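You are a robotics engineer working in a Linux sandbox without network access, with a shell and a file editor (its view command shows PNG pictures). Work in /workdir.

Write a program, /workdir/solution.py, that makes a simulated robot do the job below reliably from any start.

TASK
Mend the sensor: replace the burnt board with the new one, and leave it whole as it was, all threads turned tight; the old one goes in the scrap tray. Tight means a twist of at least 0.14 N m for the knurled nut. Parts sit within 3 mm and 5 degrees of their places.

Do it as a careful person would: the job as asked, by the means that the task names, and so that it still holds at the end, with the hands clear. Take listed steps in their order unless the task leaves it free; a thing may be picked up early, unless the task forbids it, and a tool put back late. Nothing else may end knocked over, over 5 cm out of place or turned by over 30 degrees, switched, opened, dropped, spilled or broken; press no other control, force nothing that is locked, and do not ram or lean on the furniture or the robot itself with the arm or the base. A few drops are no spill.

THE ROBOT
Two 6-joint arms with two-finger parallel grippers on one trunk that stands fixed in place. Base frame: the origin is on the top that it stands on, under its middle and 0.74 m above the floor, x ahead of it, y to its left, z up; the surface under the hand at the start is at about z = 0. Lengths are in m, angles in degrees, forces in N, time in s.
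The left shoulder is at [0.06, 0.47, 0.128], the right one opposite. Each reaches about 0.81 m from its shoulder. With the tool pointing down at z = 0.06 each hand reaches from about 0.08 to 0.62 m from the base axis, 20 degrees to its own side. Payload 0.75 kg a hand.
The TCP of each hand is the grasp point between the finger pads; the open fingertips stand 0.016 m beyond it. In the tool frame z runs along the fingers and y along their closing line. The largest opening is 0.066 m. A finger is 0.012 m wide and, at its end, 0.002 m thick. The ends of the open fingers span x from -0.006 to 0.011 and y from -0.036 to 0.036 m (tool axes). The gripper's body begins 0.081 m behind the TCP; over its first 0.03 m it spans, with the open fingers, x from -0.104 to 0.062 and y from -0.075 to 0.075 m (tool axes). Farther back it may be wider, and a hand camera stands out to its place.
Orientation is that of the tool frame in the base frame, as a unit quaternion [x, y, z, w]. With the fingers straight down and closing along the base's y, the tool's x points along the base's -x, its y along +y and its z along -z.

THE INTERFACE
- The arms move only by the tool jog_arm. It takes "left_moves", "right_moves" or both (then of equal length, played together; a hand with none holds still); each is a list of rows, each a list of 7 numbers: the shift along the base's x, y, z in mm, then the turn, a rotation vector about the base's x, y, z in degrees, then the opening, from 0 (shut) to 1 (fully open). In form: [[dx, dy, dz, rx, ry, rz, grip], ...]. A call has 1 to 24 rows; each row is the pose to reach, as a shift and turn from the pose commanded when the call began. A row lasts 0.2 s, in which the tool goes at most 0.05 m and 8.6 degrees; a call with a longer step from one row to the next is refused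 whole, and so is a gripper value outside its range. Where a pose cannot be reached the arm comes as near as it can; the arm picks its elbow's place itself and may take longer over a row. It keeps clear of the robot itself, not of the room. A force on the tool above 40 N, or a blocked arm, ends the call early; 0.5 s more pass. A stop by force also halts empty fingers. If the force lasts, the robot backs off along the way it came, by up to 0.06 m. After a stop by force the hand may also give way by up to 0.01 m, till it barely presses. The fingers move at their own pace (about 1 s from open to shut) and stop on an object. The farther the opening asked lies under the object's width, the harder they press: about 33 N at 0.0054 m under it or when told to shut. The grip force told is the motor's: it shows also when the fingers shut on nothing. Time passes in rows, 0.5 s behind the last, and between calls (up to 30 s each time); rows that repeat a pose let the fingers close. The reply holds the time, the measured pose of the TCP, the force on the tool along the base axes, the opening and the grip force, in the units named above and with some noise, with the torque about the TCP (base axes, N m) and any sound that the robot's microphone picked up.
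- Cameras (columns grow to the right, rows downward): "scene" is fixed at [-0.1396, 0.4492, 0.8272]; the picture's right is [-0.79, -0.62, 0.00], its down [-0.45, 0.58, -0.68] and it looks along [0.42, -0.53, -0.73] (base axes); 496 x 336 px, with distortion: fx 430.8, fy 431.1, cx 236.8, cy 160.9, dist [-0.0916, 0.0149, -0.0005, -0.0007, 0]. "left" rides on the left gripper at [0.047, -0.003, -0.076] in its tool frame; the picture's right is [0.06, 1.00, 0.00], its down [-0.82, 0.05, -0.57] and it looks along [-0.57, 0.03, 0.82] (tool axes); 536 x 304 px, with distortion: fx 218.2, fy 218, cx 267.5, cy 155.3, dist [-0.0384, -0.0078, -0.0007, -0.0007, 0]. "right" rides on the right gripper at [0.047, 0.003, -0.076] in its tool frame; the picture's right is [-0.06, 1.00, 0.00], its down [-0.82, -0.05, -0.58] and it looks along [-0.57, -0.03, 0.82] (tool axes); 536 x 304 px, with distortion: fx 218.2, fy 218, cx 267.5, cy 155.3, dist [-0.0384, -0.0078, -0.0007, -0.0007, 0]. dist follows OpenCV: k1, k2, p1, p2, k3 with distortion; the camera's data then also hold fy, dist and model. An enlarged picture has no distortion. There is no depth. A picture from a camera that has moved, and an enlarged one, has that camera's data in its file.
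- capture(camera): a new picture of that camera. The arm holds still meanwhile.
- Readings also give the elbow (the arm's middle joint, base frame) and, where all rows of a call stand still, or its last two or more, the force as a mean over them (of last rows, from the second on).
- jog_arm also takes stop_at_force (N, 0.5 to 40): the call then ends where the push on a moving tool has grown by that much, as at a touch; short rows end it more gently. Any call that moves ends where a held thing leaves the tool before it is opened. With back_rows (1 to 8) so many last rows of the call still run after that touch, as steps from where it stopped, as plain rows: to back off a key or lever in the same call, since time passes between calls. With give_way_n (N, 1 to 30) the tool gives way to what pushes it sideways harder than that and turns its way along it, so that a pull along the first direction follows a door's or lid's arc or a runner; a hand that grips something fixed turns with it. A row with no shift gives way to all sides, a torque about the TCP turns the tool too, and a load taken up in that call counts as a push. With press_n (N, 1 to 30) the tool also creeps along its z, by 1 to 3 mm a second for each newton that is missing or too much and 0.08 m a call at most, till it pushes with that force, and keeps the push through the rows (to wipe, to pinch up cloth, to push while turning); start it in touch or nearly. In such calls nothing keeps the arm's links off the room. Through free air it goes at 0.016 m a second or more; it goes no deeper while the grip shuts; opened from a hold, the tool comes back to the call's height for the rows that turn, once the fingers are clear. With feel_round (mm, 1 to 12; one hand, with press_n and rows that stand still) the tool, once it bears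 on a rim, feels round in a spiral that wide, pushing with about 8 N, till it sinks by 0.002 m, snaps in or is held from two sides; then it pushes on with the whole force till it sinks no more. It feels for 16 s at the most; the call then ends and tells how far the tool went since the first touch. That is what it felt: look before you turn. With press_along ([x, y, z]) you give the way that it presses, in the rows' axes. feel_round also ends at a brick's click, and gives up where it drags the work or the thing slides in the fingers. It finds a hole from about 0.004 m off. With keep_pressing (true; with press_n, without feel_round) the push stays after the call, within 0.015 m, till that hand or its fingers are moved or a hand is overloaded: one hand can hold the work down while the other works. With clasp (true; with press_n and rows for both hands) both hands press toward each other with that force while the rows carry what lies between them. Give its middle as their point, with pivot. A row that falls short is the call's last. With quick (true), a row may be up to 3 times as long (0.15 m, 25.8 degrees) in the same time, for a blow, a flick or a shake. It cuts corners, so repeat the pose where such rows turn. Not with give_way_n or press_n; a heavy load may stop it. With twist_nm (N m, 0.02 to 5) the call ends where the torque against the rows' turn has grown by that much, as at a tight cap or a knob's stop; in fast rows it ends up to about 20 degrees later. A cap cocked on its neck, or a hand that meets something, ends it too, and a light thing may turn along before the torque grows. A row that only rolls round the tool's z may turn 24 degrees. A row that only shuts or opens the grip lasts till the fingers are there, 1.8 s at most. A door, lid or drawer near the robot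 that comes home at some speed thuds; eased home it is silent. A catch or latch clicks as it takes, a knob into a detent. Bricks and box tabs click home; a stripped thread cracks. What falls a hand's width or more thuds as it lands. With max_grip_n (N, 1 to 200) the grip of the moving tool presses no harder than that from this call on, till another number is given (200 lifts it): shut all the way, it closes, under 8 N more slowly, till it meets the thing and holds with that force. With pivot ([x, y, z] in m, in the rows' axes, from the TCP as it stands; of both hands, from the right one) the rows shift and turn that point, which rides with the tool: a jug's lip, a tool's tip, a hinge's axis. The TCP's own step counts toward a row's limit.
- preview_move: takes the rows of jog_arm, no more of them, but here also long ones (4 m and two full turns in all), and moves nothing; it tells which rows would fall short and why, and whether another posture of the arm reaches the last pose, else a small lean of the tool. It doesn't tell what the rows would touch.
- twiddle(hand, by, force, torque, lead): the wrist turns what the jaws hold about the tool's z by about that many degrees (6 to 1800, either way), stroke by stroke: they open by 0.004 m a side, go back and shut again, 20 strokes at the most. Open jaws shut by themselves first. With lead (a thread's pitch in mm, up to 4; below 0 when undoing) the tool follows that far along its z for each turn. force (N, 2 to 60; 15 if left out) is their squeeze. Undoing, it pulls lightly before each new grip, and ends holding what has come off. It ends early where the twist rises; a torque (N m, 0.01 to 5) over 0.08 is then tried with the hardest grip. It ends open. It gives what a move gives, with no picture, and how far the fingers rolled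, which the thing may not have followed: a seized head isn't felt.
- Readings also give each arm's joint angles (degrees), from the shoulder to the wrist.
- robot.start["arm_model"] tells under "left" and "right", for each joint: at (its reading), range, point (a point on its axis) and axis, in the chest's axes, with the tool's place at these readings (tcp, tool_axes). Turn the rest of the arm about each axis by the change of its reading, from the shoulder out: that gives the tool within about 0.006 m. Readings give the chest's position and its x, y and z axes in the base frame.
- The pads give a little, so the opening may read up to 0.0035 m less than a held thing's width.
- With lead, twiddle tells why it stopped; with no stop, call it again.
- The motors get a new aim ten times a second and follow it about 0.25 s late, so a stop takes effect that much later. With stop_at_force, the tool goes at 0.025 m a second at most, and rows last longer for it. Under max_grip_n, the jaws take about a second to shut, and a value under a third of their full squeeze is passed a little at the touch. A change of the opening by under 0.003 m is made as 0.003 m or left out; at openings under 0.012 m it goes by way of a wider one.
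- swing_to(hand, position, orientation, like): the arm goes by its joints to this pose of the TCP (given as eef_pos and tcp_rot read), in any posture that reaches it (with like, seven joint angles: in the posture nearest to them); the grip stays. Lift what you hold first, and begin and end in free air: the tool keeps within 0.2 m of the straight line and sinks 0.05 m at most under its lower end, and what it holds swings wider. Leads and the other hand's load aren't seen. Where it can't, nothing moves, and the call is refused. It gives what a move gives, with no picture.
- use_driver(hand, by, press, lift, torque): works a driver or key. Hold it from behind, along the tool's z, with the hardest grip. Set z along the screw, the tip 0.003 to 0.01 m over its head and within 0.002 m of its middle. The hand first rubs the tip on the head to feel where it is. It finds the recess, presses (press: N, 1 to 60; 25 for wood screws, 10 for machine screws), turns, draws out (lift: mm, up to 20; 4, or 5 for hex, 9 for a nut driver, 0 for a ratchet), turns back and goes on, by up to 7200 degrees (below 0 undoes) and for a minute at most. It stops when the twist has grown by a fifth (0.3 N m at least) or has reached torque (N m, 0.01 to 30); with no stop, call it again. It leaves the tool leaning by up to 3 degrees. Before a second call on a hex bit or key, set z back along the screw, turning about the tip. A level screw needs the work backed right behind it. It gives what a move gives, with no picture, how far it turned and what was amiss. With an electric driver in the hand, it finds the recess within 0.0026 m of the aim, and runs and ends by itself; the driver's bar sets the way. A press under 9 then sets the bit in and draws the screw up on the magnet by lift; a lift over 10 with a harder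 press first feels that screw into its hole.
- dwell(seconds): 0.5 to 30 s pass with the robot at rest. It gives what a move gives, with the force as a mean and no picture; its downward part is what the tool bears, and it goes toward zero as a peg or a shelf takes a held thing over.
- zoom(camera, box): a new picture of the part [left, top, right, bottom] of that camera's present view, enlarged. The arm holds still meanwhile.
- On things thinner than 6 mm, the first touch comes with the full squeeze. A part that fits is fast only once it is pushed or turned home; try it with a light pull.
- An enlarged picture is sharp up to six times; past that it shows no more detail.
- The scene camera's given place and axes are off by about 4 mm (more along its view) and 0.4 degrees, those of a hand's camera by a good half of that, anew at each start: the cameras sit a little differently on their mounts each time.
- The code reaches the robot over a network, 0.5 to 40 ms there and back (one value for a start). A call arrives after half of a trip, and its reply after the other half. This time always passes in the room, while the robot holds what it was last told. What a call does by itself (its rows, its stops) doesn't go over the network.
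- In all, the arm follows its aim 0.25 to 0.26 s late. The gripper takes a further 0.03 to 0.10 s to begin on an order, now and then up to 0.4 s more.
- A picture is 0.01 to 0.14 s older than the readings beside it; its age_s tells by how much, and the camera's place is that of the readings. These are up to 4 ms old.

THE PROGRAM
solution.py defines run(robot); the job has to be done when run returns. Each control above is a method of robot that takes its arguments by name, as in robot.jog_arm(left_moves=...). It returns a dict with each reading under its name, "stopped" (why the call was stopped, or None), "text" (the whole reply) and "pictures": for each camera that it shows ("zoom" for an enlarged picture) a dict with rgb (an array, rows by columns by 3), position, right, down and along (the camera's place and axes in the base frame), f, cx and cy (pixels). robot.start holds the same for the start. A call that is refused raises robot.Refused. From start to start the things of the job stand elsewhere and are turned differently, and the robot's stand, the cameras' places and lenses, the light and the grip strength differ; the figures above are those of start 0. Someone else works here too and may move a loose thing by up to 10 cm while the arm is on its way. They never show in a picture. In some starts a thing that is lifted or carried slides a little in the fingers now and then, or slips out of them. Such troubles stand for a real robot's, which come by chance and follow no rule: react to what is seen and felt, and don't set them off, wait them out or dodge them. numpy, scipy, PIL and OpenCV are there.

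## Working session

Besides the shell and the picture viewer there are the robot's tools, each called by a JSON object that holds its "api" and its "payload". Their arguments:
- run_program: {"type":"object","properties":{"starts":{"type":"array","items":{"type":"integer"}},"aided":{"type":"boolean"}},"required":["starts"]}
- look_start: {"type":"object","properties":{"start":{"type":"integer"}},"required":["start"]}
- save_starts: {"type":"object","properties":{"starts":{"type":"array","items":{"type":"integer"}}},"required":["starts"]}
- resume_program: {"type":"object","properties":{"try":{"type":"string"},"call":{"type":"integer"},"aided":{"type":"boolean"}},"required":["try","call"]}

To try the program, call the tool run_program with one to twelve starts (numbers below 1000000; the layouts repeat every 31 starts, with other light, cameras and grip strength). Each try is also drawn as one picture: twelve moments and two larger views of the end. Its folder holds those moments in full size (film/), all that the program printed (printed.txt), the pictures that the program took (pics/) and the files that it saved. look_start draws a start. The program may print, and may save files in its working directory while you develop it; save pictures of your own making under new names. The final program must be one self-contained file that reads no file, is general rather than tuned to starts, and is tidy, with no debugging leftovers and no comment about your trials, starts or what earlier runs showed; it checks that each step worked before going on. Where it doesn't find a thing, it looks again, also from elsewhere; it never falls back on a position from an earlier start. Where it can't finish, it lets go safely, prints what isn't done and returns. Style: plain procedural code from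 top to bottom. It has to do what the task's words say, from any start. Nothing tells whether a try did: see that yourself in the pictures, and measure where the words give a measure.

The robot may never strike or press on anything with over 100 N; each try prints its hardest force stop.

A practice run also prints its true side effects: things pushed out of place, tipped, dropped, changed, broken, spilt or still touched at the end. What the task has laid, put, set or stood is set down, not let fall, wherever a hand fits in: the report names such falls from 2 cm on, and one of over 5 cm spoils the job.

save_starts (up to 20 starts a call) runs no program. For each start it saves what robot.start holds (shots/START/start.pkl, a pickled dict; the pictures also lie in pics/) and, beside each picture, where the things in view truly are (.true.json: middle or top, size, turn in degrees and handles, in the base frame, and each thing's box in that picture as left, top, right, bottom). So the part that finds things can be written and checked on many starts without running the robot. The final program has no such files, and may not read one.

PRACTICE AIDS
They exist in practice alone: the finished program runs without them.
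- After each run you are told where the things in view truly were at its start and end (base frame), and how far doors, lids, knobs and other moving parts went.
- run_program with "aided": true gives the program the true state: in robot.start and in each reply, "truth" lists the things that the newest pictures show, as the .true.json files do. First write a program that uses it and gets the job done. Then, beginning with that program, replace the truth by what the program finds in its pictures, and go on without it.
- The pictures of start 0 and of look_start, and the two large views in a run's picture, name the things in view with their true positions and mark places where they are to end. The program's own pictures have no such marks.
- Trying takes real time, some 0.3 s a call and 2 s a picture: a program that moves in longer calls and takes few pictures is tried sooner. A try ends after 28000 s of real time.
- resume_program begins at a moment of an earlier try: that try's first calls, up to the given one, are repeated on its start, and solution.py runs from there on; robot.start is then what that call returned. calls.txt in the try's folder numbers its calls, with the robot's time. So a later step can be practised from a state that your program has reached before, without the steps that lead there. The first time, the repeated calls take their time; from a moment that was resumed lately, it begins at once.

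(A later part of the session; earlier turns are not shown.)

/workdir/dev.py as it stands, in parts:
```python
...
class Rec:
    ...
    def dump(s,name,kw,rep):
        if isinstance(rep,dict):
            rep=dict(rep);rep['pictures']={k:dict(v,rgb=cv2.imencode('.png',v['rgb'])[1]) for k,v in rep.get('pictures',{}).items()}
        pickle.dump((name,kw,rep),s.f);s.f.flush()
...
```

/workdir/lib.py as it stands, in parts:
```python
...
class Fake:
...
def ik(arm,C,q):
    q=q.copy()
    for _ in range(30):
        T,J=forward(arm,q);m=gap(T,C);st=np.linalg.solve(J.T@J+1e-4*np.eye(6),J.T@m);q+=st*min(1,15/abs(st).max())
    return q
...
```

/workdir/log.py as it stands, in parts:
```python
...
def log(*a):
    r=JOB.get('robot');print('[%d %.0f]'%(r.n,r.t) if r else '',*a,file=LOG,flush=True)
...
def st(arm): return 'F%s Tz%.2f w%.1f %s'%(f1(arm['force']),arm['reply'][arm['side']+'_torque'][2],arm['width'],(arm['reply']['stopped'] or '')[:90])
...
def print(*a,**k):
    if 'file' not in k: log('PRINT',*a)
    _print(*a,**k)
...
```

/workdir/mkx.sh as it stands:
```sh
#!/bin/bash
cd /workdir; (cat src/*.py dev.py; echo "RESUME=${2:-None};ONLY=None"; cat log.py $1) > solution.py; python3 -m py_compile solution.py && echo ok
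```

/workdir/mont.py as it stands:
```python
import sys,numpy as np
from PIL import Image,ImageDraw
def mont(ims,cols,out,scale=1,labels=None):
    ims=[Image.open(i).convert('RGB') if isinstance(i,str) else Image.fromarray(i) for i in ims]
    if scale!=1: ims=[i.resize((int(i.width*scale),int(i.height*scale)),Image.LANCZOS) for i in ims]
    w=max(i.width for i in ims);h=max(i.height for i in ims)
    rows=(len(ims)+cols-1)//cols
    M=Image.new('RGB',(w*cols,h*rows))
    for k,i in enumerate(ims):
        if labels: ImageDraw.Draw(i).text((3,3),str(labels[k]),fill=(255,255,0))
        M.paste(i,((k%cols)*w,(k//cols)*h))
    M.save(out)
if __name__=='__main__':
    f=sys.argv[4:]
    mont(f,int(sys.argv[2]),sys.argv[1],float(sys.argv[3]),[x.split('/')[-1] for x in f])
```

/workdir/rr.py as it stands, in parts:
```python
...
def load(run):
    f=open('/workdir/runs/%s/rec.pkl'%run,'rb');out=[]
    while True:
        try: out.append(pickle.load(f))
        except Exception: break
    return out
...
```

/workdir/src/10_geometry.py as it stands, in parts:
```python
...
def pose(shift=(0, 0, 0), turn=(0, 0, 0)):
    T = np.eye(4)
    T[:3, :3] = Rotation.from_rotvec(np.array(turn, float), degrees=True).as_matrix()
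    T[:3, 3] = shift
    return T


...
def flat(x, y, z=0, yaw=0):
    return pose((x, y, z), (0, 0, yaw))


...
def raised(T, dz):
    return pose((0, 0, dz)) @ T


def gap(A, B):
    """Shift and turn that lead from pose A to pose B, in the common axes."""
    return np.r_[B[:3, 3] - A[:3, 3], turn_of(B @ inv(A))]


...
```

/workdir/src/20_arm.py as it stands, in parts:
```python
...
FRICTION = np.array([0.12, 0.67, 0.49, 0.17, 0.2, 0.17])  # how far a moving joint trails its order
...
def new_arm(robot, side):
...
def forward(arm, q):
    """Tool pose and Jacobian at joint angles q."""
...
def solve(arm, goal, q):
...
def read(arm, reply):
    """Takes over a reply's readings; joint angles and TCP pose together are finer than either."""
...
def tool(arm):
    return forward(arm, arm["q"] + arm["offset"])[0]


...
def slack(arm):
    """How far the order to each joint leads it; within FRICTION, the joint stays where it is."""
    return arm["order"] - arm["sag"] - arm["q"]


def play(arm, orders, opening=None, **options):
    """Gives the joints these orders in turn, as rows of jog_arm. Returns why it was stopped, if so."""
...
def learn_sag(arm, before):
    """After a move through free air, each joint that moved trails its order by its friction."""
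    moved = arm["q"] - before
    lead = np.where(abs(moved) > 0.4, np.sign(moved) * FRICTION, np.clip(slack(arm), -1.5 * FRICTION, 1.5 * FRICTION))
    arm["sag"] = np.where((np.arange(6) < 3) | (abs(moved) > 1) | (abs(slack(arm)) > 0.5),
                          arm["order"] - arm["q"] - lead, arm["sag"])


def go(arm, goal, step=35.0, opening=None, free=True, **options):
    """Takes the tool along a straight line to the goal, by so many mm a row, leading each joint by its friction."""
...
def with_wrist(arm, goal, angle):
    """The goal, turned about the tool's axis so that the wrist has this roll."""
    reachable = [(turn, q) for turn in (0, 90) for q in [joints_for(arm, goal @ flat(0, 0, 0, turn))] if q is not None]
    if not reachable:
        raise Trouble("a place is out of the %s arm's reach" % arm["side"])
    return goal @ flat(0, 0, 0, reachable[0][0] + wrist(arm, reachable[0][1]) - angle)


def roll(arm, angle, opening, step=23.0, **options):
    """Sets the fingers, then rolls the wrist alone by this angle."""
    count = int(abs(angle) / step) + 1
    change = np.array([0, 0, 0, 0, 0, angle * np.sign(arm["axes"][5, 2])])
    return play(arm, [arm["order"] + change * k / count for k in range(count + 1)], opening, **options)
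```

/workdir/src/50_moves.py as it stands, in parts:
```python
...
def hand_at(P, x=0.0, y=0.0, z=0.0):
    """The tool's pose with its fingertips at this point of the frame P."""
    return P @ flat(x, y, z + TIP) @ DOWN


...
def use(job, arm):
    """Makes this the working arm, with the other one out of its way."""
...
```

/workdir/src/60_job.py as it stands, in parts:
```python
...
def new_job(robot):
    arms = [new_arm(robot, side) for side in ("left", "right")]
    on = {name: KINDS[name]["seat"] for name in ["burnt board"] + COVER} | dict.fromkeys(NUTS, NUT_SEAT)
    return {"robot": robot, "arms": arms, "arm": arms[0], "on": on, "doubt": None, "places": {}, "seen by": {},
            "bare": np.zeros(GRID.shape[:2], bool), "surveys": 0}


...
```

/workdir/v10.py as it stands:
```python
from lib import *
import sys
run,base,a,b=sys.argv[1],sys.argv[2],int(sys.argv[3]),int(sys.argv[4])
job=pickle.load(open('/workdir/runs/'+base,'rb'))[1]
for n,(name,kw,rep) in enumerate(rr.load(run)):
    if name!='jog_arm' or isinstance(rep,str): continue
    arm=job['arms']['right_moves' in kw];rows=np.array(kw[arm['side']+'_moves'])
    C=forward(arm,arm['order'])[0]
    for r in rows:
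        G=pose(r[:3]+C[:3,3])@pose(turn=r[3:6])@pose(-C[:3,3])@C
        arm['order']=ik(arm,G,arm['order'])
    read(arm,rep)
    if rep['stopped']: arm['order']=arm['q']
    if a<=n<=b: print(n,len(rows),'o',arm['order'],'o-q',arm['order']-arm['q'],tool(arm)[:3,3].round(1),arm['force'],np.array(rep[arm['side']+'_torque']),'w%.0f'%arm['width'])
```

```bash
cd /workdir; python3 v10.py 016_start13 016_start13/job0_0.pkl 329 381 | cut -c1-170
```

```text
329 1 o [  65.75   24.07   80.56   -4.29   72.8  -164.8 ] o-q [-0.13 -1.18 -1.11 -0.06 -0.11  0.12] [264.6 -46.9  87.5] [ 2.   3.4 -4.2] [ 0.19 -0.01  0.02] w32
330 1 o [  65.75   23.91   80.49   -4.28   73.08 -164.7 ] o-q [-0.13 -1.03 -1.15  0.02 -0.33 -0.01] [264.2 -48.3  90.1] [ 0.8  1.1 -3.9] [ 0.21 -0.04  0.02] w32
331 1 o [  65.93   24.71   81.21   -4.36   73.01 -165.02] o-q [ 0.07 -0.2  -0.43  0.06 -0.53 -0.12] [264.6 -49.   90.4] [1.2 1.7 0. ] [ 0.11  0.01 -0.02] w32
332 2 o [  65.93   24.71   81.21   -4.36   73.01 -165.02] o-q [ 0.   -0.19 -0.44 -0.04 -0.54 -0.11] [263.8 -48.6  90.4] [3.  6.1 0.7] [-0.16  0.06  0.02] w19
333 3 o [  65.93   25.45   81.94   -4.36   72.61 -165.07] o-q [ 0.03  0.57  0.25 -0.06 -0.9  -0.15] [263.9 -48.7  90.4] [ 1.9  4.2 12. ] [-0.16  0.17 -0.05] w19
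334 16 o [ 65.93  25.45  81.94  -4.36  72.61 164.93] o-q [-0.04  0.43  0.24  0.16 -0.87  0.53] [264.1 -48.8  89.3] [0.5 2.5 9.2] [ 0.    0.   -0.01] w19
335 1 o [ 66.01  24.78  81.27  -4.59  73.07 164.07] o-q [ 0.03 -0.24 -0.42 -0.07 -0.4  -0.33] [264.  -48.7  89.3] [ 3.   4.5 -0.5] [ 0.09  0.24 -0.03] w19
336 16 o [  66.01   24.78   81.27   -4.59   73.07 -165.33] o-q [-0.23 -0.26 -0.35 -0.08 -0.72 -0.32] [261.8 -48.5  89.5] [-1.  -1.8 -1. ] [ 0.14 -0.05  0.02] w32
337 1 o [  65.81   25.41   81.27   -4.77   72.52 -164.93] o-q [-0.31  0.14 -0.36 -0.18 -1.13 -0.04] [263.  -48.8  87.6] [-1.9 -4.1  0.4] [-0.16  0.14 -0.06] w32
338 1 o [  65.68   24.41   80.71   -4.42   72.2  -164.75] o-q [-0.34 -0.89 -0.31  0.08 -1.2   0.05] [265.  -45.4  90.3] [-1.2 -1.2 -2. ] [-0.14 -0.04  0.01] w32
339 1 o [  65.6    25.69   81.72   -4.29   73.08 -164.66] o-q [-0.17  0.38 -0.24  0.03 -0.45 -0.14] [264.2 -50.8  85.5] [-0.1  0.3  2.3] [-0.04 -0.05  0.02] w32
340 1 o [  65.76   24.31   80.6    -4.05   72.1  -165.13] o-q [-0.05 -1.01 -0.23 -0.07 -1.02 -0.14] [265.7 -43.8  91. ] [-2.2 -2.9 -2.9] [ 0.07 -0.07  0.02] w32
341 1 o [  65.76   25.74   81.7    -4.05   73.17 -165.13] o-q [-0.09  0.31 -0.23 -0.14 -0.43 -0.13] [262.3 -50.2  84.5] [-0.4 -0.3  0.6] [ 0.2   0.   -0.01] w32
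342 1 o [  65.69   25.21   81.21   -3.97   72.77 -165.33] o-q [-0.19 -0.24 -0.76  0.02 -0.83 -0.33] [262.3 -50.4  84.3] [-2.1 -4.6 -2.1] [-0.06 -0.08  0.01] w32
343 2 o [  65.69   25.21   81.21   -3.97   72.77 -165.33] o-q [-0.16 -0.25 -0.68  0.03 -0.84 -0.36] [262.6 -50.2  84.6] [-2.9 -7.3 -0.3] [ 0.2  -0.06  0.03] w18
344 3 o [  65.69   26.01   81.88   -3.97   72.26 -165.33] o-q [-0.1   0.56 -0.02 -0.09 -1.36 -0.25] [262.7 -50.3  84.6] [ -5.1 -11.    8.6] [ 0.09 -0.14 -0.03] w18
345 16 o [ 65.69  26.01  81.88  -3.97  72.26 164.67] o-q [-0.    0.5  -0.17  0.12 -1.16  0.27] [264.  -51.   83.4] [-3.7 -9.3  6.6] [ 0.23 -0.07  0.05] w18
346 1 o [ 65.53  25.28  81.33  -4.16  72.58 164.07] o-q [-0.16 -0.23 -0.72 -0.07 -0.83 -0.23] [264.  -51.   83.4] [-3.4 -6.1 -0.5] [ 0.19 -0.15  0.  ] w18
347 16 o [  65.53   25.28   81.33   -4.16   72.58 -165.23] o-q [-0.16 -0.25 -0.33 -0.07 -0.65 -0.34] [265.  -48.6  85.2] [-2.4 -5.2 -0.5] [ 0.17 -0.13  0.02] w32
348 1 o [  65.53   24.49   80.4    -3.75   72.65 -165.23] o-q [-0.17 -1.04 -0.41  0.26 -0.74 -0.11] [266.2 -45.1  89.3] [-1.2 -3.  -2.7] [ 0.09 -0.11  0.06] w32
349 1 o [  65.53   24.49   81.46   -3.57   73.25 -165.18] o-q [-0.14 -1.04  0.78  0.04 -1.11 -0.18] [264.2 -47.2  89.9] [ 1.6  3.  -1. ] [ 0.16 -0.15  0.02] w32
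350 1 o [  65.53   25.96   81.57   -3.93   73.12 -165.18] o-q [ 0.12  0.09  0.13 -0.31 -0.72 -0.06] [265.2 -50.1  83.4] [0.3 1.3 3.4] [-0.16  0.11 -0.01] w32
351 1 o [  65.67   24.7    80.44   -3.4    72.72 -165.65] o-q [ 0.19 -1.22 -0.19  0.11 -0.98 -0.14] [266.2 -45.7  86.9] [ 2.3  4.2 -2.5] [-0.15  0.    0.01] w32
352 1 o [  65.74   24.56   80.44   -3.35   73.69 -165.52] o-q [ 0.28 -1.33 -0.19  0.05 -0.54  0.16] [265.2 -47.3  87.2] [ 1.8  4.5 -2.4] [ 0.16 -0.12  0.01] w32
353 1 o [  65.56   25.57   80.94   -3.47   73.4  -166.01] o-q [ 0.09 -0.31  0.33 -0.06 -1.03 -0.1 ] [265.  -47.8  87.4] [-2.  -3.2 -0.5] [ 0.22 -0.02 -0.01] w32
354 2 o [  65.56   25.57   80.94   -3.47   73.4  -166.01] o-q [-0.04 -0.33  0.3   0.15 -1.03 -0.29] [264.6 -47.8  87.1] [2.  4.7 5. ] [-0.16  0.21 -0.01] w18
355 16 o [ 65.56  25.57  80.94  -3.47  73.4  163.99] o-q [-0.19 -0.01 -0.46  0.14 -0.2   0.19] [263.2 -47.8  86. ] [1.3 1.8 0.3] [ 0.06 -0.07  0.05] w18
356 1 o [ 65.84  25.25  81.7   -3.68  72.77 163.47] o-q [ 0.06 -0.32  0.3   0.03 -0.83 -0.42] [263.2 -47.8  86. ] [3.  6.7 3.9] [-0.05  0.07 -0.1 ] w18
357 16 o [  65.84   25.25   81.7    -3.68   72.77 -165.42] o-q [-0.14 -0.3  -0.41 -0.16 -0.76 -0.51] [259.8 -49.9  82.6] [-1.7 -4.  -1.2] [0.07 0.01 0.01] w32
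358 1 o [  65.66   24.31   81.37   -4.2    72.01 -165.42] o-q [-0.31 -1.27 -0.37 -0.29 -1.12 -0.32] [262.4 -47.4  84.3] [ 0.   1.1 -1.6] [-0.12  0.13 -0.02] w32
359 1 o [  65.53   24.01   81.2    -4.39   72.54 -165.14] o-q [-0.2  -1.45 -0.53 -0.39 -0.5   0.06] [264.6 -48.   85.3] [ 1.9  4.3 -2.9] [ 0.16  0.   -0.02] w32
360 1 o [  65.53   23.8    81.09   -3.81   72.66 -165.02] o-q [-0.16 -1.25 -0.64  0.09 -0.38 -0.03] [264.7 -47.8  88.7] [ 1.7  4.6 -2.4] [ 0.02 -0.08  0.05] w32
361 1 o [  65.56   24.47   81.82   -3.97   72.21 -165.32] o-q [-0.12 -0.56  0.09 -0.07 -0.85 -0.33] [264.7 -47.8  88.9] [1.3 2.9 1.9] [-0.12 -0.05  0.02] w32
362 2 o [  65.56   24.47   81.82   -3.97   72.21 -165.32] o-q [-0.13 -0.56  0.07 -0.18 -0.76 -0.24] [264.4 -47.4  88.8] [1.9 4.3 3.1] [-0.17  0.13 -0.02] w18
363 24 o [ 65.56  24.47  81.82  -3.97  72.21 150.93] o-q [-0.66 -0.32 -0.53  0.04 -0.52  0.02] [260.4 -47.7  87.7] [-2.5 -4.2 -5.8] [0.17 0.   0.03] w18
364 1 o [ 65.56  24.47  81.82  -3.97  72.21 164.68] o-q [-0.67 -0.33 -0.52  0.15 -0.61 -0.02] [260.6 -48.1  87.7] [-3.9 -5.4 -5.6] [ 0.24 -0.39  0.04] w18
365 1 o [ 66.1   24.22  82.43  -4.19  71.99 164.38] o-q [-0.13 -0.59  0.1  -0.06 -0.91 -0.41] [260.5 -48.3  87.7] [ 0.2  1.2 -0.1] [0.12 0.16 0.  ] w18
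366 16 o [  66.1    24.22   82.43   -4.19   71.99 -165.41] o-q [-0.15 -0.55 -0.46  0.04 -0.62 -0.52] [259.9 -50.   85.2] [-0.4 -0.3 -0.4] [-0.05 -0.03 -0.01] w32
367 1 o [  65.79   23.55   82.18   -4.71   70.92 -164.89] o-q [-0.4  -1.23 -0.35 -0.1  -1.22 -0.38] [262.9 -47.5  87.1] [ 0.7  2.4 -2.4] [-0.17  0.13 -0.02] w32
368 1 o [  65.64   23.55   82.1    -4.71   70.92 -164.89] o-q [-0.4  -1.23 -0.38 -0.08 -1.16 -0.4 ] [264.2 -47.6  87.3] [ 1.7  2.3 -2.6] [-0.19  0.13 -0.06] w32
369 1 o [  65.82   24.2    82.57   -4.7    71.24 -164.82] o-q [-0.23 -0.56  0.1  -0.11 -0.87 -0.34] [264.  -47.6  87.5] [1.6 4.7 0.7] [-0.08 -0.11  0.02] w32
370 2 o [  65.82   24.2    82.57   -4.7    71.24 -164.82] o-q [-0.49 -0.55  0.1   0.01 -0.97 -0.52] [262.3 -47.1  87.7] [0.6 1.5 0.6] [ 0.02 -0.03  0.01] w18
371 24 o [ 65.82  24.2   82.57  -4.7   71.24 151.43] o-q [-1.2  -0.32 -0.44 -0.19 -0.37 -0.18] [256.2 -44.8  86.8] [-4.9 -4.7 -0.8] [ 0.31 -0.21  0.04] w17
372 1 o [ 65.82  24.2   82.57  -4.7   71.24 165.18] o-q [-1.15 -0.42 -0.32 -0.08 -0.54  0.19] [256.9 -45.2  86.5] [-1.6 -0.1 -0.5] [-0.07  0.    0.05] w17
373 1 o [ 66.75  24.04  82.99  -4.69  70.95 164.66] o-q [-0.22 -0.58  0.09 -0.07 -0.82 -0.44] [256.9 -45.2  86.5] [1.5 2.  0.4] [-0.05  0.19  0.01] w17
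374 16 o [  66.75   24.04   82.99   -4.69   70.95 -165.44] o-q [-0.14 -0.54 -0.24  0.02 -0.97 -0.43] [256.9 -47.6  85.2] [-0.5  0.  -0.7] [-0.17  0.09 -0.04] w32
375 1 o [  66.03   23.38   82.71   -5.47   70.45 -164.67] o-q [-0.2  -1.2  -0.5  -0.45 -0.87  0.25] [263.6 -48.2  85.4] [-0.1  0.1 -1.4] [-0.18  0.1  -0.04] w32
376 1 o [  65.89   23.28   82.56   -4.67   70.45 -164.38] o-q [-0.31 -1.29 -0.6   0.21 -0.8  -0.19] [263.5 -47.6  85.7] [-0.1  1.  -3.4] [-0.08 -0.03  0.03] w32
377 1 o [  65.78   23.2    82.44   -4.53   70.67 -164.46] o-q [-0.42 -1.38 -0.47  0.25 -0.65 -0.26] [263.6 -46.6  86.8] [-0.4 -0.2 -3.9] [ 0.11 -0.11  0.03] w32
378 1 o [  65.66   23.2    82.44   -4.47   70.84 -164.54] o-q [-0.33 -1.31 -0.44  0.13 -0.6  -0.33] [264.6 -47.3  87.5] [ 1.7  4.2 -2. ] [ 0.02 -0.08  0.07] w32
379 1 o [  65.66   24.52   82.44   -4.36   70.95 -164.7 ] o-q [-0.3  -0.   -0.4   0.04 -0.76 -0.4 ] [263.9 -47.9  87.5] [-3.4 -6.1 -1. ] [ 0.15 -0.16  0.02] w32
380 1 o [  65.72   23.94   82.93   -4.48   70.87 -164.3 ] o-q [-0.25 -0.56  0.08 -0.07 -0.85  0.  ] [263.8 -47.9  87.6] [-0.5 -2.  -0.8] [ 0.14 -0.15  0.  ] w32
381 2 o [  65.72   23.94   82.93   -4.48   70.87 -164.3 ] o-q [-0.62 -0.56  0.08 -0.36 -0.46 -0.4 ] [260.7 -45.   87.6] [ 1.7  7.4 -0.3] [-0.11  0.16 -0.1 ] w16
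```

```bash
cd /workdir; cat > exp3.py <<'E'
def settle2(arm, goal, rows, leadk, gain, within=0.7, height=1.0, lean=1.0, tries=6):
    scale = np.array([within, within, height, lean, lean, within]);errs=[]
    for attempt in range(tries + 1):
        T, J = forward(arm, arm["q"] + arm["offset"])
        miss = gap(T, goal) / scale
        e=max(norm(miss[:2]), abs(miss[2]), norm(miss[3:5]), abs(miss[5]));errs.append(e)
        if e<1 or attempt == tries:
            return errs
        J = J / scale[:, None]
        used = np.ones(6, bool)
        for _ in range(2):
            move = np.linalg.solve((J * used).T @ (J * used) + np.diag([8, 8, 8, 1, 1, 1]), (J * used).T @ miss)
            used = abs(move) > 0.05
        way, before = np.where(abs(move) > 0.03, np.sign(move), 0), arm["q"]
        change=gain*move + way * np.maximum(leadk * FRICTION - way * slack(arm), 0)
        play(arm, [arm["order"] + change*k/rows for k in range(1,rows+1)])
        learn_sag(arm, before)
def run(robot):
    robot=Rec(robot);job=new_job(robot);JOB.update(job);rng=np.random.default_rng(1)
    for arm,xy in ((job['arms'][1],(270,-60)),(job['arms'][0],(200,200))):
        use(job,arm)
        home=with_wrist(arm,hand_at(flat(*xy),z=150),-165)
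        go(arm,raised(home,30));go(arm,home,7)
        for rep in range(8):
            for var in ((1,0.8,1),(3,0.8,1),(6,0.8,1),(6,1,1),(3,0.6,0.8),(1,0.6,0.7)):
                goal=pose(rng.normal(size=3)*1.5)@home
                roll(arm,150,32);roll(arm,-150,32)
                errs=settle2(arm,goal,*var)
                a=tool(arm);play(arm,[arm['order']]*6);b=tool(arm)
                play(arm,[arm['order']+(arm['q']+arm['sag']-arm['order'])*k/var[0] for k in range(1,var[0]+1)]);play(arm,[arm['order']]*6);c=tool(arm)
                log('RES',repr((arm['side'],var,[round(float(e),1) for e in errs],gap(a,b)[:3].round(2).tolist(),gap(b,c)[:3].round(2).tolist(),arm['sag'].round(2).tolist())))
E
./mkx.sh exp3.py
```

```text
ok
```

{"api": "run_program", "payload": {"starts": [13,16,4]}}

```text
start 13: the program ran to its end; ended at 1364 s after 871 calls; force stops 0; side effects: none; picture: runs/019_start13/film.png
truly, at the start (base frame, m): sensor base middle [0.288, -0.07, 0.041], turned -45.0 degrees; board middle [0.248, 0.208, 0.008], turned -85.0 degrees; lamp frame middle [0.288, -0.07, 0.036], turned -45.0 degrees; acrylic window middle [0.288, -0.07, 0.047], turned -45.0 degrees; gel carrier middle [0.288, -0.07, 0.06], turned -45.0 degrees; sensor bezel middle [0.288, -0.07, 0.063], turned -45.0 degrees; knurled nut middle [0.261, -0.043, 0.073], turned -45.0 degrees; knurled nut middle [0.315, -0.097, 0.073], turned -45.0 degrees; burnt board middle [0.288, -0.07, 0.028], turned -45.0 degrees; scrap top [0.279, -0.331, 0.004], turned -78.0 degrees; touch sensor leaflet middle [0.505, -0.049, 0.133], turned -82.0 degrees; scrap tray middle [0.279, -0.331, 0.013], turned -78.0 degrees; backdrop cloth middle [0.274, 0.408, 0.02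], its own corners [[0.173, 0.483, 0.005], [0.219, 0.387, 0.001], [0.324, 0.317, 0.001], [0.314, 0.528, 0.001]], 28% lying open
truly, at the end (base frame, m): sensor base middle [0.288, -0.07, 0.041], turned -45.0 degrees; board middle [0.248, 0.208, 0.008], turned -85.0 degrees; lamp frame middle [0.288, -0.07, 0.036], turned -45.0 degrees; acrylic window middle [0.288, -0.07, 0.047], turned -45.0 degrees; gel carrier middle [0.288, -0.07, 0.06], turned -45.0 degrees; sensor bezel middle [0.288, -0.07, 0.063], turned -45.0 degrees; knurled nut middle [0.261, -0.043, 0.073], turned -45.0 degrees; knurled nut middle [0.315, -0.097, 0.073], turned -45.0 degrees; burnt board middle [0.288, -0.07, 0.028], turned -45.0 degrees; scrap top [0.279, -0.331, 0.004], turned -78.0 degrees; backdrop cloth middle [0.274, 0.408, 0.02], its own corners [[0.173, 0.483, 0.005], [0.219, 0.387, 0.001], [0.324, 0.317, 0.001], [0.314, 0.528, 0.001]], 28% lying open; scrap tray middle [0.279, -0.331, 0.013], turned -78.0 degrees; touch sensor leaflet middle [0.505, -0.049, 0.133], turned -82.0 degrees

start 16: the program ran to its end; ended at 1337 s after 869 calls; force stops 0; side effects: none; picture: runs/019_start16/film.png
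truly, at the start (base frame, m): sensor base middle [0.11, 0.196, 0.041], turned -137.0 degrees; board middle [0.294, 0.298, 0.008], turned -90.0 degrees; lamp frame middle [0.11, 0.196, 0.036], turned -137.0 degrees; acrylic window middle [0.11, 0.196, 0.047], turned -137.0 degrees; gel carrier middle [0.11, 0.196, 0.06], turned -137.0 degrees; sensor bezel middle [0.11, 0.196, 0.063], turned -137.0 degrees; knurled nut middle [0.138, 0.222, 0.073], turned -137.0 degrees; knurled nut middle [0.083, 0.17, 0.073], turned -137.0 degrees; burnt board middle [0.11, 0.196, 0.028], turned -137.0 degrees; scrap top [0.268, -0.2, 0.004], turned -60.0 degrees; scrap tray middle [0.268, -0.2, 0.013], turned -60.0 degrees; backdrop cloth middle [0.324, 0.508, 0.02], its own corners [[0.223, 0.583, 0.005], [0.269, 0.487, 0.001], [0.374, 0.417, 0.001], [0.364, 0.628, 0.001]], 28% lying open; touch sensor leaflet middle [0.554, 0.133, 0.133], turned -92.0 degrees
truly, at the end (base frame, m): sensor base middle [0.11, 0.196, 0.041], turned -137.0 degrees; board middle [0.294, 0.298, 0.008], turned -90.0 degrees; lamp frame middle [0.11, 0.196, 0.036], turned -137.0 degrees; acrylic window middle [0.11, 0.196, 0.047], turned -137.0 degrees; gel carrier middle [0.11, 0.196, 0.06], turned -137.0 degrees; sensor bezel middle [0.11, 0.196, 0.063], turned -137.0 degrees; knurled nut middle [0.138, 0.222, 0.073], turned -137.0 degrees; knurled nut middle [0.083, 0.17, 0.073], turned -137.0 degrees; burnt board middle [0.11, 0.196, 0.028], turned -137.0 degrees; scrap top [0.268, -0.2, 0.004], turned -60.0 degrees; backdrop cloth middle [0.324, 0.508, 0.02], its own corners [[0.223, 0.583, 0.005], [0.269, 0.487, 0.001], [0.374, 0.417, 0.001], [0.364, 0.628, 0.001]], 28% lying open; touch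 sensor leaflet middle [0.554, 0.133, 0.133], turned -92.0 degrees; scrap tray middle [0.268, -0.2, 0.013], turned -60.0 degrees

start 4: the program ran to its end; ended at 1385 s after 908 calls; force stops 0; side effects: none; picture: runs/019_start4/film.png
truly, at the start (base frame, m): sensor base middle [0.154, 0.017, 0.041], turned -131.0 degrees; board middle [0.32, 0.257, 0.008], turned -103.0 degrees; lamp frame middle [0.154, 0.017, 0.036], turned -131.0 degrees; acrylic window middle [0.154, 0.017, 0.047], turned -131.0 degrees; gel carrier middle [0.154, 0.017, 0.06], turned -131.0 degrees; sensor bezel middle [0.154, 0.017, 0.063], turned -131.0 degrees; knurled nut middle [0.179, 0.046, 0.073], turned -131.0 degrees; knurled nut middle [0.129, -0.012, 0.073], turned -131.0 degrees; burnt board middle [0.154, 0.017, 0.028], turned -131.0 degrees; scrap top [0.333, -0.24, 0.004], turned -101.0 degrees; touch sensor leaflet middle [0.541, 0.124, 0.133], turned -104.0 degrees; scrap tray middle [0.333, -0.24, 0.013], turned -101.0 degrees
truly, at the end (base frame, m): sensor base middle [0.154, 0.017, 0.041], turned -131.0 degrees; board middle [0.32, 0.257, 0.008], turned -103.0 degrees; lamp frame middle [0.154, 0.017, 0.036], turned -131.0 degrees; acrylic window middle [0.154, 0.017, 0.047], turned -131.0 degrees; gel carrier middle [0.154, 0.017, 0.06], turned -131.0 degrees; sensor bezel middle [0.154, 0.017, 0.063], turned -131.0 degrees; knurled nut middle [0.179, 0.046, 0.073], turned -131.0 degrees; knurled nut middle [0.129, -0.012, 0.073], turned -131.0 degrees; burnt board middle [0.154, 0.017, 0.028], turned -131.0 degrees; scrap top [0.333, -0.24, 0.004], turned -101.0 degrees; touch sensor leaflet middle [0.541, 0.124, 0.133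], turned -104.0 degrees; backdrop cloth middle [0.324, 0.508, 0.02], its own corners [[0.223, 0.583, 0.005], [0.269, 0.487, 0.001], [0.374, 0.417, 0.001], [0.364, 0.628, 0.001]], 28% lying open; scrap tray middle [0.333, -0.24, 0.013], turned -101.0 degrees
```

```bash
cd /workdir; cat > v11.py <<'E'
import glob,sys,numpy as np,collections
D=collections.defaultdict(list)
for f in glob.glob('runs/%s_start*/log.txt'%sys.argv[1]):
    for l in open(f):
        if 'RES' in l:
            r=eval(l.split('RES')[1]);D[r[1]].append(r)
for k,R in D.items():
    print(k,len(R),'ok %.2f'%np.mean([r[2][-1]<=1 for r in R]),'tries %.1f'%np.mean([len(r[2])-1 for r in R]),'first %.1f'%np.mean([r[2][min(1,len(r[2])-1)] for r in R]),'worst %.1f'%max(r[2][-1] for r in R),'hold %.2f %.2f'%(np.mean([np.linalg.norm(r[3][:2]) for r in R]),max(np.linalg.norm(r[3][:2]) for r in R)),'relax %.2f %.2f'%(np.mean([np.linalg.norm(r[4][:2]) for r in R]),max(np.linalg.norm(r[4][:2]) for r in R)))
E
python3 v11.py 019
```

```text
(1, 0.8, 1) 48 ok 0.75 tries 4.2 first 1.9 worst 3.3 hold 0.24 0.66 relax 0.49 1.61
(3, 0.8, 1) 48 ok 0.73 tries 3.7 first 1.9 worst 3.1 hold 0.25 0.94 relax 0.53 1.56
(6, 0.8, 1) 48 ok 0.75 tries 3.9 first 1.7 worst 4.2 hold 0.20 0.48 relax 0.67 2.14
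(6, 1, 1) 48 ok 0.54 tries 4.5 first 1.9 worst 5.1 hold 0.32 1.09 relax 0.66 1.51
(3, 0.6, 0.8) 48 ok 0.65 tries 4.0 first 2.1 worst 2.5 hold 0.20 0.59 relax 0.57 1.76
(1, 0.6, 0.7) 48 ok 0.58 tries 4.5 first 3.0 worst 3.1 hold 0.24 0.81 relax 0.51 1.89
```

```bash
cd /workdir; cat > v12.py <<'E'
from lib import *
import sys
def trace(run):
    R=rr.load(run);st=R[0][2]
    for p in st['pictures'].values(): p['rgb']=cv2.imdecode(p['rgb'],1)
    arms=[new_arm(Fake(st),s) for s in('left','right')];out=[]
    for n,(name,kw,rep) in enumerate(R):
        if name!='jog_arm' or isinstance(rep,str): continue
        arm=arms['right_moves' in kw];rows=np.array(kw[arm['side']+'_moves'])
        C=forward(arm,arm['order'])[0];o0=arm['order'].copy();q0=arm['q'].copy()
        for r in rows:
            G=pose(r[:3]+C[:3,3])@pose(turn=r[3:6])@pose(-C[:3,3])@C
            arm['order']=ik(arm,G,arm['order'])
        read(arm,rep)
        out.append((n,arm['side'],len(rows),o0,arm['order'].copy(),q0,arm['q'].copy(),arm['force'],np.array(rep[arm['side']+'_torque'])))
    return out
pickle.dump({s:trace('019_start%d'%s) for s in (13,16,4)},open('tr.pkl','wb'))
E
python3 v12.py; cat > v13.py <<'E'
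import pickle,numpy as np,cv2
D=pickle.load(open('tr.pkl','rb'))
M=np.full((6*250,5*320,3),255,np.uint8);row=0
for s,T in D.items():
  for side in('right','left'):
    t=[x for x in T if x[1]==side and abs(x[4]-x[3]).max()<5]
    for j in range(5):
        im=M[row*250:row*250+250,j*320:j*320+320];k=(150,60,60,120,100)[j]
        c=np.median([x[4][j]-x[6][j] for x in t])
        cv2.rectangle(im,(0,0),(319,249),(0,0,0));cv2.line(im,(160,0),(160,250),(200,200,200));cv2.line(im,(0,125),(320,125),(200,200,200));cv2.line(im,(35,250),(285,0),(200,200,200))
        for x in t:
            u=x[4][j]-x[5][j]-c;v=x[6][j]-x[5][j]
            cv2.circle(im,(int(160+k*u),int(125-k*v)),1,(0,0,255) if abs(x[4][j]-x[3][j])<1e-3 else (255,0,0) if x[2]==1 else (0,150,0),-1)
        cv2.putText(im,'%d %s j%d c%.2f %dpx/deg'%(s,side,j,c,k),(3,14),0,0.45,(0,0,0))
    row+=1
cv2.imwrite('m.png',M)
E
python3 v13.py
```

```text
(no output)
```

View /workdir/m.png

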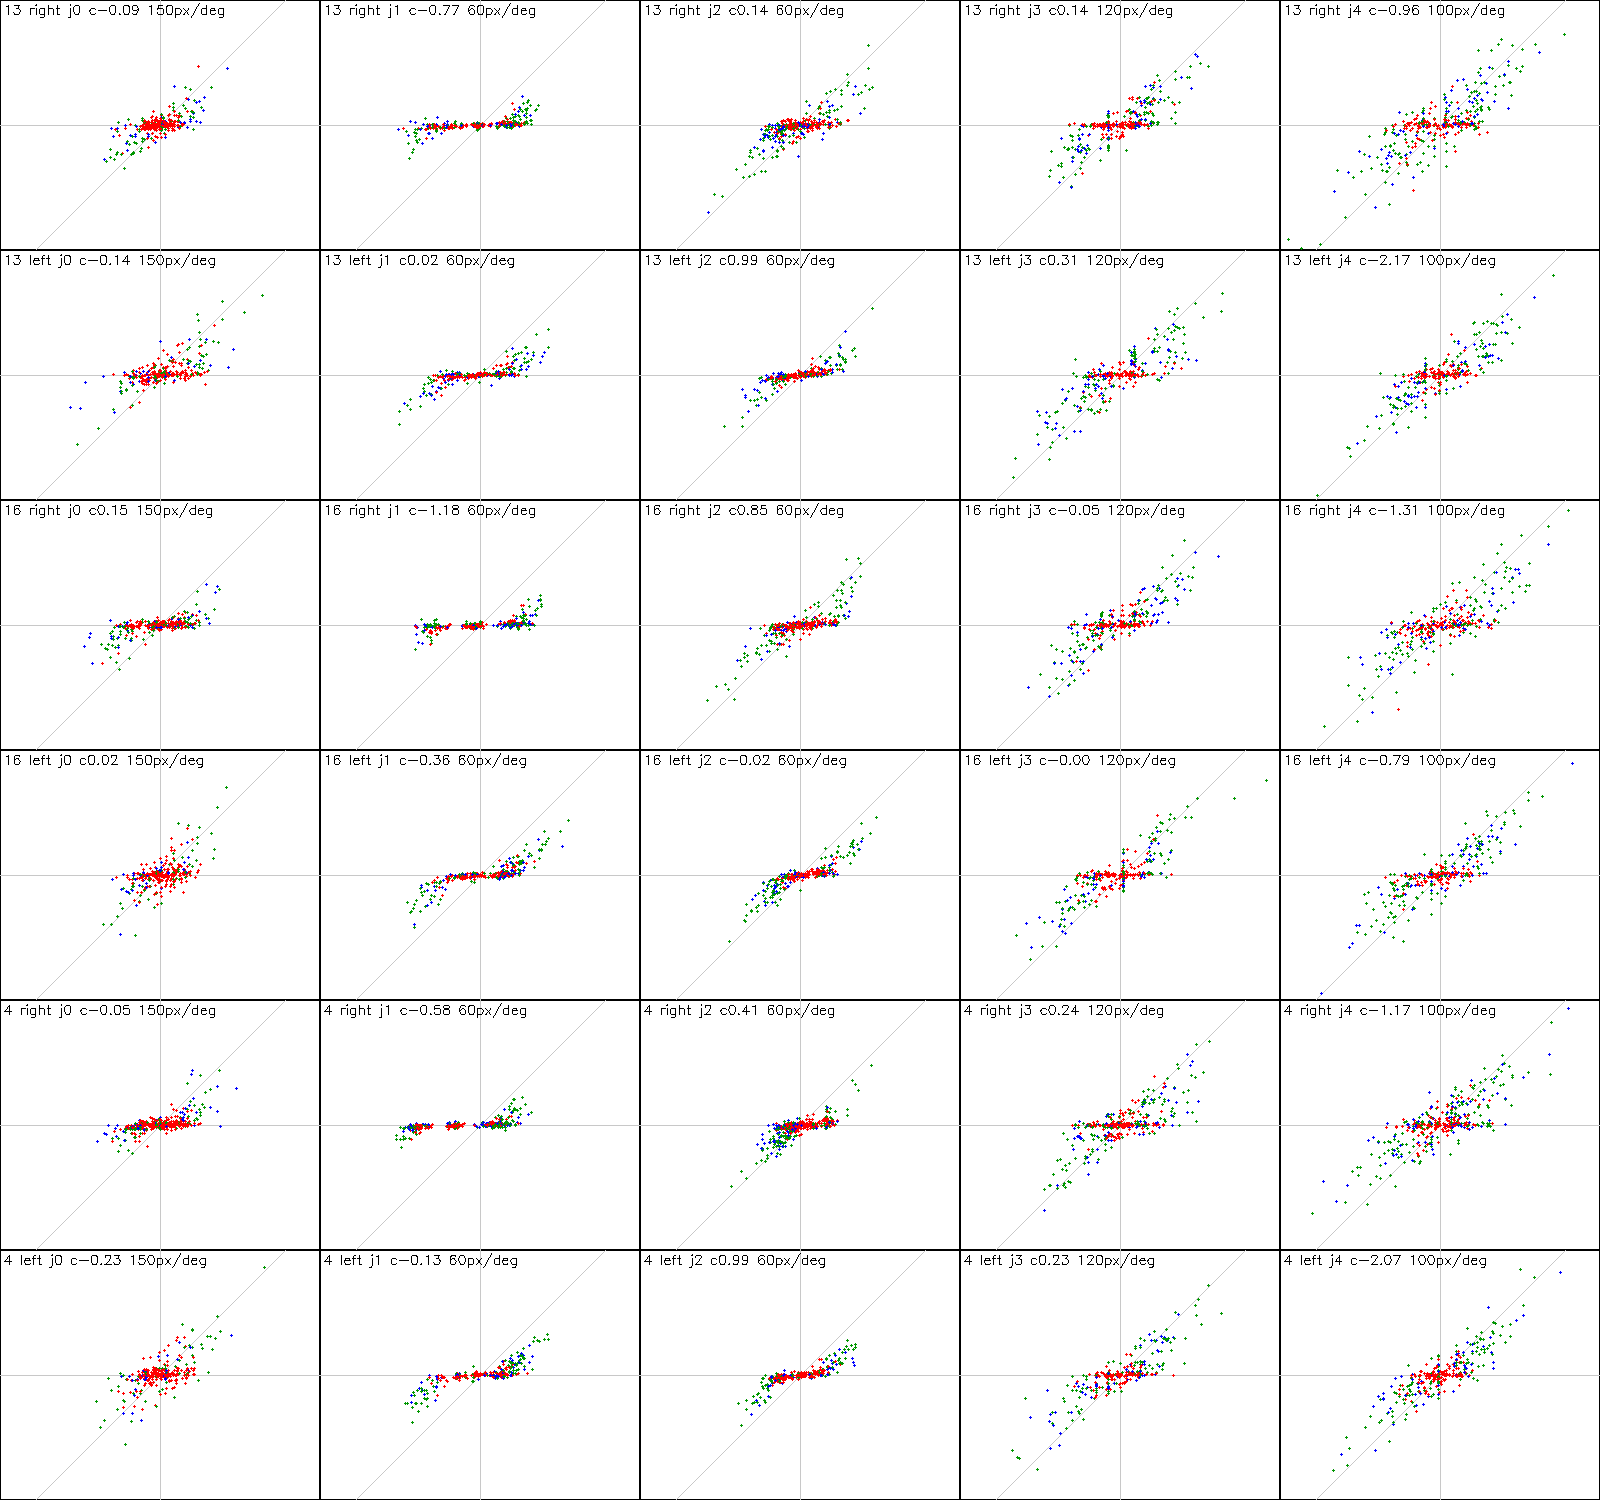

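```bash
cd /workdir; cat > v14.py <<'E'
import pickle,numpy as np
np.set_printoptions(precision=2,suppress=True,linewidth=200)
D=pickle.load(open('tr.pkl','rb'))
for j in range(5):
  for s,T in D.items():
    for side in('right','left'):
        t=[x for x in T if x[1]==side and abs(x[4]-x[3]).max()<5]
        u=np.array([x[4][j]-x[5][j] for x in t]);v=np.array([x[6][j]-x[5][j] for x in t]);r=u-v
        a,b=r[v>0.15],r[v<-0.15];st=r[abs(v)<0.05]
        print(j,s,side,'moving: centre %.2f F %.2f sd %.2f %.2f'%((a.mean()+b.mean())/2,(a.mean()-b.mean())/2,a.std(),b.std()),'stuck',np.percentile(st,[3,97]))
# residual correlation between joints
T=D[13];t=[x for x in T if x[1]=='right' and abs(x[4]-x[3]).max()<5]
print(np.corrcoef(np.array([x[4]-x[6] for x in t]).T))
for j in (2,3,4):
    q=np.array([x[6][j] for x in t if abs(x[6][j]-x[5][j])>0.15]);print(j,np.sort(q))
E
python3 v14.py
```

```text
0 13 right moving: centre -0.11 F 0.03 sd 0.09 0.07 stuck [-0.29  0.06]
0 13 left moving: centre -0.18 F 0.06 sd 0.12 0.14 stuck [-0.35  0.12]
0 16 right moving: centre 0.15 F 0.10 sd 0.06 0.08 stuck [-0.1   0.37]
0 16 left moving: centre 0.02 F -0.06 sd 0.10 0.09 stuck [-0.17  0.21]
0 4 right moving: centre -0.05 F 0.03 sd 0.12 0.04 stuck [-0.24  0.16]
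0 4 left moving: centre -0.21 F -0.03 sd 0.11 0.13 stuck [-0.42 -0.04]
1 13 right moving: centre -0.91 F 0.61 sd 0.13 0.12 stuck [-1.56 -0.07]
1 13 left moving: centre -0.04 F 0.45 sd 0.19 0.22 stuck [-0.6   0.56]
1 16 right moving: centre -1.21 F 0.61 sd 0.12 0.11 stuck [-2.06 -0.4 ]
1 16 left moving: centre -0.39 F 0.47 sd 0.16 0.17 stuck [-0.77  0.19]
1 4 right moving: centre -0.93 F 0.67 sd 0.14 0.10 stuck [-1.7 -0.1]
1 4 left moving: centre -0.24 F 0.48 sd 0.10 0.15 stuck [-0.74  0.41]
2 13 right moving: centre 0.19 F 0.15 sd 0.25 0.23 stuck [-0.29  0.73]
2 13 left moving: centre 1.00 F 0.30 sd 0.18 0.16 stuck [0.56 1.4 ]
2 16 right moving: centre 0.87 F 0.17 sd 0.22 0.19 stuck [0.44 1.41]
2 16 left moving: centre 0.08 F 0.25 sd 0.14 0.13 stuck [-0.25  0.51]
2 4 right moving: centre 0.50 F 0.15 sd 0.16 0.14 stuck [0.08 0.93]
2 4 left moving: centre 1.02 F 0.33 sd 0.15 0.11 stuck [0.6  1.41]
3 13 right moving: centre 0.14 F 0.06 sd 0.11 0.13 stuck [-0.16  0.41]
3 13 left moving: centre 0.32 F 0.06 sd 0.13 0.14 stuck [0.03 0.64]
3 16 right moving: centre -0.06 F 0.07 sd 0.12 0.12 stuck [-0.43  0.19]
3 16 left moving: centre -0.05 F 0.06 sd 0.13 0.11 stuck [-0.33  0.25]
3 4 right moving: centre 0.26 F 0.05 sd 0.12 0.10 stuck [-0.09  0.58]
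3 4 left moving: centre 0.20 F 0.08 sd 0.11 0.14 stuck [0.  0.5]
4 13 right moving: centre -0.97 F 0.04 sd 0.20 0.23 stuck [-1.38 -0.59]
4 13 left moving: centre -2.15 F 0.07 sd 0.17 0.14 stuck [-2.48 -1.9 ]
4 16 right moving: centre -1.29 F 0.07 sd 0.21 0.21 stuck [-1.69 -0.8 ]
4 16 left moving: centre -0.80 F 0.09 sd 0.15 0.20 stuck [-1.16 -0.46]
4 4 right moving: centre -1.20 F 0.07 sd 0.20 0.23 stuck [-1.54 -0.69]
4 4 left moving: centre -2.08 F 0.06 sd 0.15 0.16 stuck [-2.34 -1.79]
[[ 1.   -0.01  0.02 -0.06 -0.05  0.28]
 [-0.01  1.   -0.01  0.02  0.17  0.09]
 [ 0.02 -0.01  1.   -0.16 -0.34  0.09]
 [-0.06  0.02 -0.16  1.    0.14 -0.18]
 [-0.05  0.17 -0.34  0.14  1.   -0.06]
 [ 0.28  0.09  0.09 -0.18 -0.06  1.  ]]
2 [73.02 73.26 73.31 73.39 73.47 73.54 73.65 73.76 73.77 73.78 73.79 73.86 73.91 73.91 73.94 73.94 73.98 74.   74.05 74.09 74.11 74.12 74.13 74.13 74.13 74.13 74.14 74.2  74.2  74.22 74.3  74.31 74.32
 74.34 74.34 74.35 74.36 74.38 74.39 74.42 74.42 74.42 74.51 74.52 74.54 74.55 74.57 74.6  74.62 74.64 74.65 74.67 74.7  74.7  74.71 74.71 74.74 74.74 74.75 74.75 74.76 74.78 74.8  74.81 74.83 74.84
 74.86 74.86 74.86 74.9  74.91 74.92 74.92 74.93 74.93 74.93 74.93 74.93 74.94 74.94 74.96 74.96 74.96 74.97 74.98 75.01 75.02 75.04 75.04 75.09 75.11 75.11 75.12 75.12 75.15 75.15 75.16 75.21 75.22
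 75.23 75.29 75.3  75.31 75.33 75.4  75.42 75.43 75.46 75.49 75.74 75.91]
3 [-0.71 -0.7  -0.54 -0.51 -0.48 -0.48 -0.43 -0.42 -0.42 -0.41 -0.41 -0.4  -0.4  -0.33 -0.31 -0.31 -0.3  -0.3  -0.3  -0.29 -0.29 -0.23 -0.23 -0.23 -0.22 -0.22 -0.21 -0.2  -0.2  -0.2  -0.2  -0.2  -0.19
 -0.19 -0.19 -0.14 -0.13 -0.13 -0.12 -0.12 -0.11 -0.11 -0.11 -0.11 -0.11 -0.11 -0.1  -0.1  -0.1  -0.1  -0.09 -0.04 -0.03 -0.02 -0.02 -0.02 -0.02 -0.02 -0.01 -0.01 -0.01 -0.01 -0.   -0.   -0.    0.
  0.    0.01  0.01  0.01  0.06  0.07  0.08  0.08  0.09  0.09  0.1   0.1   0.1   0.1   0.1   0.16  0.17  0.17  0.18  0.18  0.19  0.19  0.19  0.2   0.2   0.2   0.21  0.21  0.29  0.29  0.3   0.4   0.4
  0.4   0.47  0.62]
4 [82.98 83.24 83.4  83.43 83.48 83.54 83.59 83.61 83.64 83.64 83.64 83.67 83.7  83.72 83.72 83.74 83.74 83.75 83.78 83.78 83.82 83.83 83.89 83.9  83.91 83.92 83.93 83.94 83.97 83.98 84.   84.   84.02
 84.02 84.03 84.03 84.04 84.04 84.04 84.07 84.11 84.11 84.11 84.12 84.12 84.12 84.13 84.13 84.14 84.19 84.19 84.2  84.22 84.23 84.24 84.29 84.3  84.3  84.31 84.34 84.34 84.34 84.35 84.37 84.39 84.39
 84.4  84.41 84.43 84.43 84.43 84.44 84.44 84.44 84.45 84.5  84.51 84.52 84.53 84.53 84.53 84.55 84.58 84.6  84.62 84.62 84.63 84.64 84.64 84.65 84.66 84.7  84.72 84.72 84.72 84.73 84.73 84.73 84.74
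 84.74 84.74 84.81 84.81 84.83 84.84 84.89 84.9  84.91 84.91 84.92 84.93 84.93 84.94 84.94 84.95 84.96 85.   85.   85.01 85.01 85.03 85.03 85.03 85.08 85.09 85.11 85.12 85.12 85.12 85.12 85.13 85.13
 85.14 85.15 85.16 85.21 85.25 85.29 85.34 85.37 85.39 85.47 85.48 85.52 85.53 85.55 85.68 85.7  85.72 85.73 85.84]
```

```bash
cd /workdir; cat > exp3.py <<'E'
LAG = np.array([0.04, 0.58, 0.25, 0.07, 0.08, 0.15])
STUCK=np.array([0.25,0.8,0.5,0.33,0.4,0.4])
def settle2(arm, goal, mode, within=0.7, height=1.0, lean=1.0, tries=6):
    scale = np.array([within, within, height, lean, lean, within]);errs=[];stuck=np.zeros(6)
    for attempt in range(tries + 1):
        T, J = forward(arm, arm["q"] + arm["offset"])
        miss = gap(T, goal) / scale
        e=max(norm(miss[:2]), abs(miss[2]), norm(miss[3:5]), abs(miss[5]));errs.append(e)
        if e<1 or attempt == tries:
            return errs
        J = J / scale[:, None]
        used = np.ones(6, bool)
        for _ in range(2):
            move = np.linalg.solve((J * used).T @ (J * used) + np.diag([8, 8, 8, 1, 1, 1]), (J * used).T @ miss)
            used = abs(move) > (0.05 if mode<2 else np.array([0.05,0.08,0.15,0.12,0.12,0.1]))
        way, before = np.where(abs(move) > 0.03, np.sign(move), 0), arm["q"]
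        if mode==0: play(arm, [arm["order"] + move + way * np.maximum(LAG - way * slack(arm), 0)])
        else: play(arm, [arm["q"]+arm["sag"]+way*np.maximum(LAG+abs(move),(way==stuck)*(way*slack(arm)+0.1))])
        moved=arm["q"]-before;stuck=way*(moved*way<0.3*abs(move))
        arm["sag"]=arm["sag"]+0.5*(slack(arm)-np.where(abs(moved)>0.15,np.sign(moved)*LAG,np.clip(slack(arm),-STUCK,STUCK)))
def run(robot):
    robot=Rec(robot);job=new_job(robot);JOB.update(job);rng=np.random.default_rng(1)
    for arm,xy in ((job['arms'][1],(270,-60)),(job['arms'][0],(200,200))):
        use(job,arm)
        home=with_wrist(arm,hand_at(flat(*xy),z=150),-165)
        go(arm,raised(home,30));go(arm,home,7)
        for rep in range(8):
            for var in (0,1,2):
                goal=pose(rng.normal(size=3)*1.5)@home
                play(arm,[arm['order']+[0,0,0,0,0,-70],arm['order']])
                errs=settle2(arm,goal,var)
                b=tool(arm)
                play(arm,[arm['q']+arm['sag']]*6);c=tool(arm)
                log('RES',repr((arm['side'],var,[round(float(e),1) for e in errs],[0,0,0],gap(b,c)[:3].round(2).tolist(),arm['sag'].round(2).tolist())))
E
./mkx.sh exp3.py
```

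```text
ok
```

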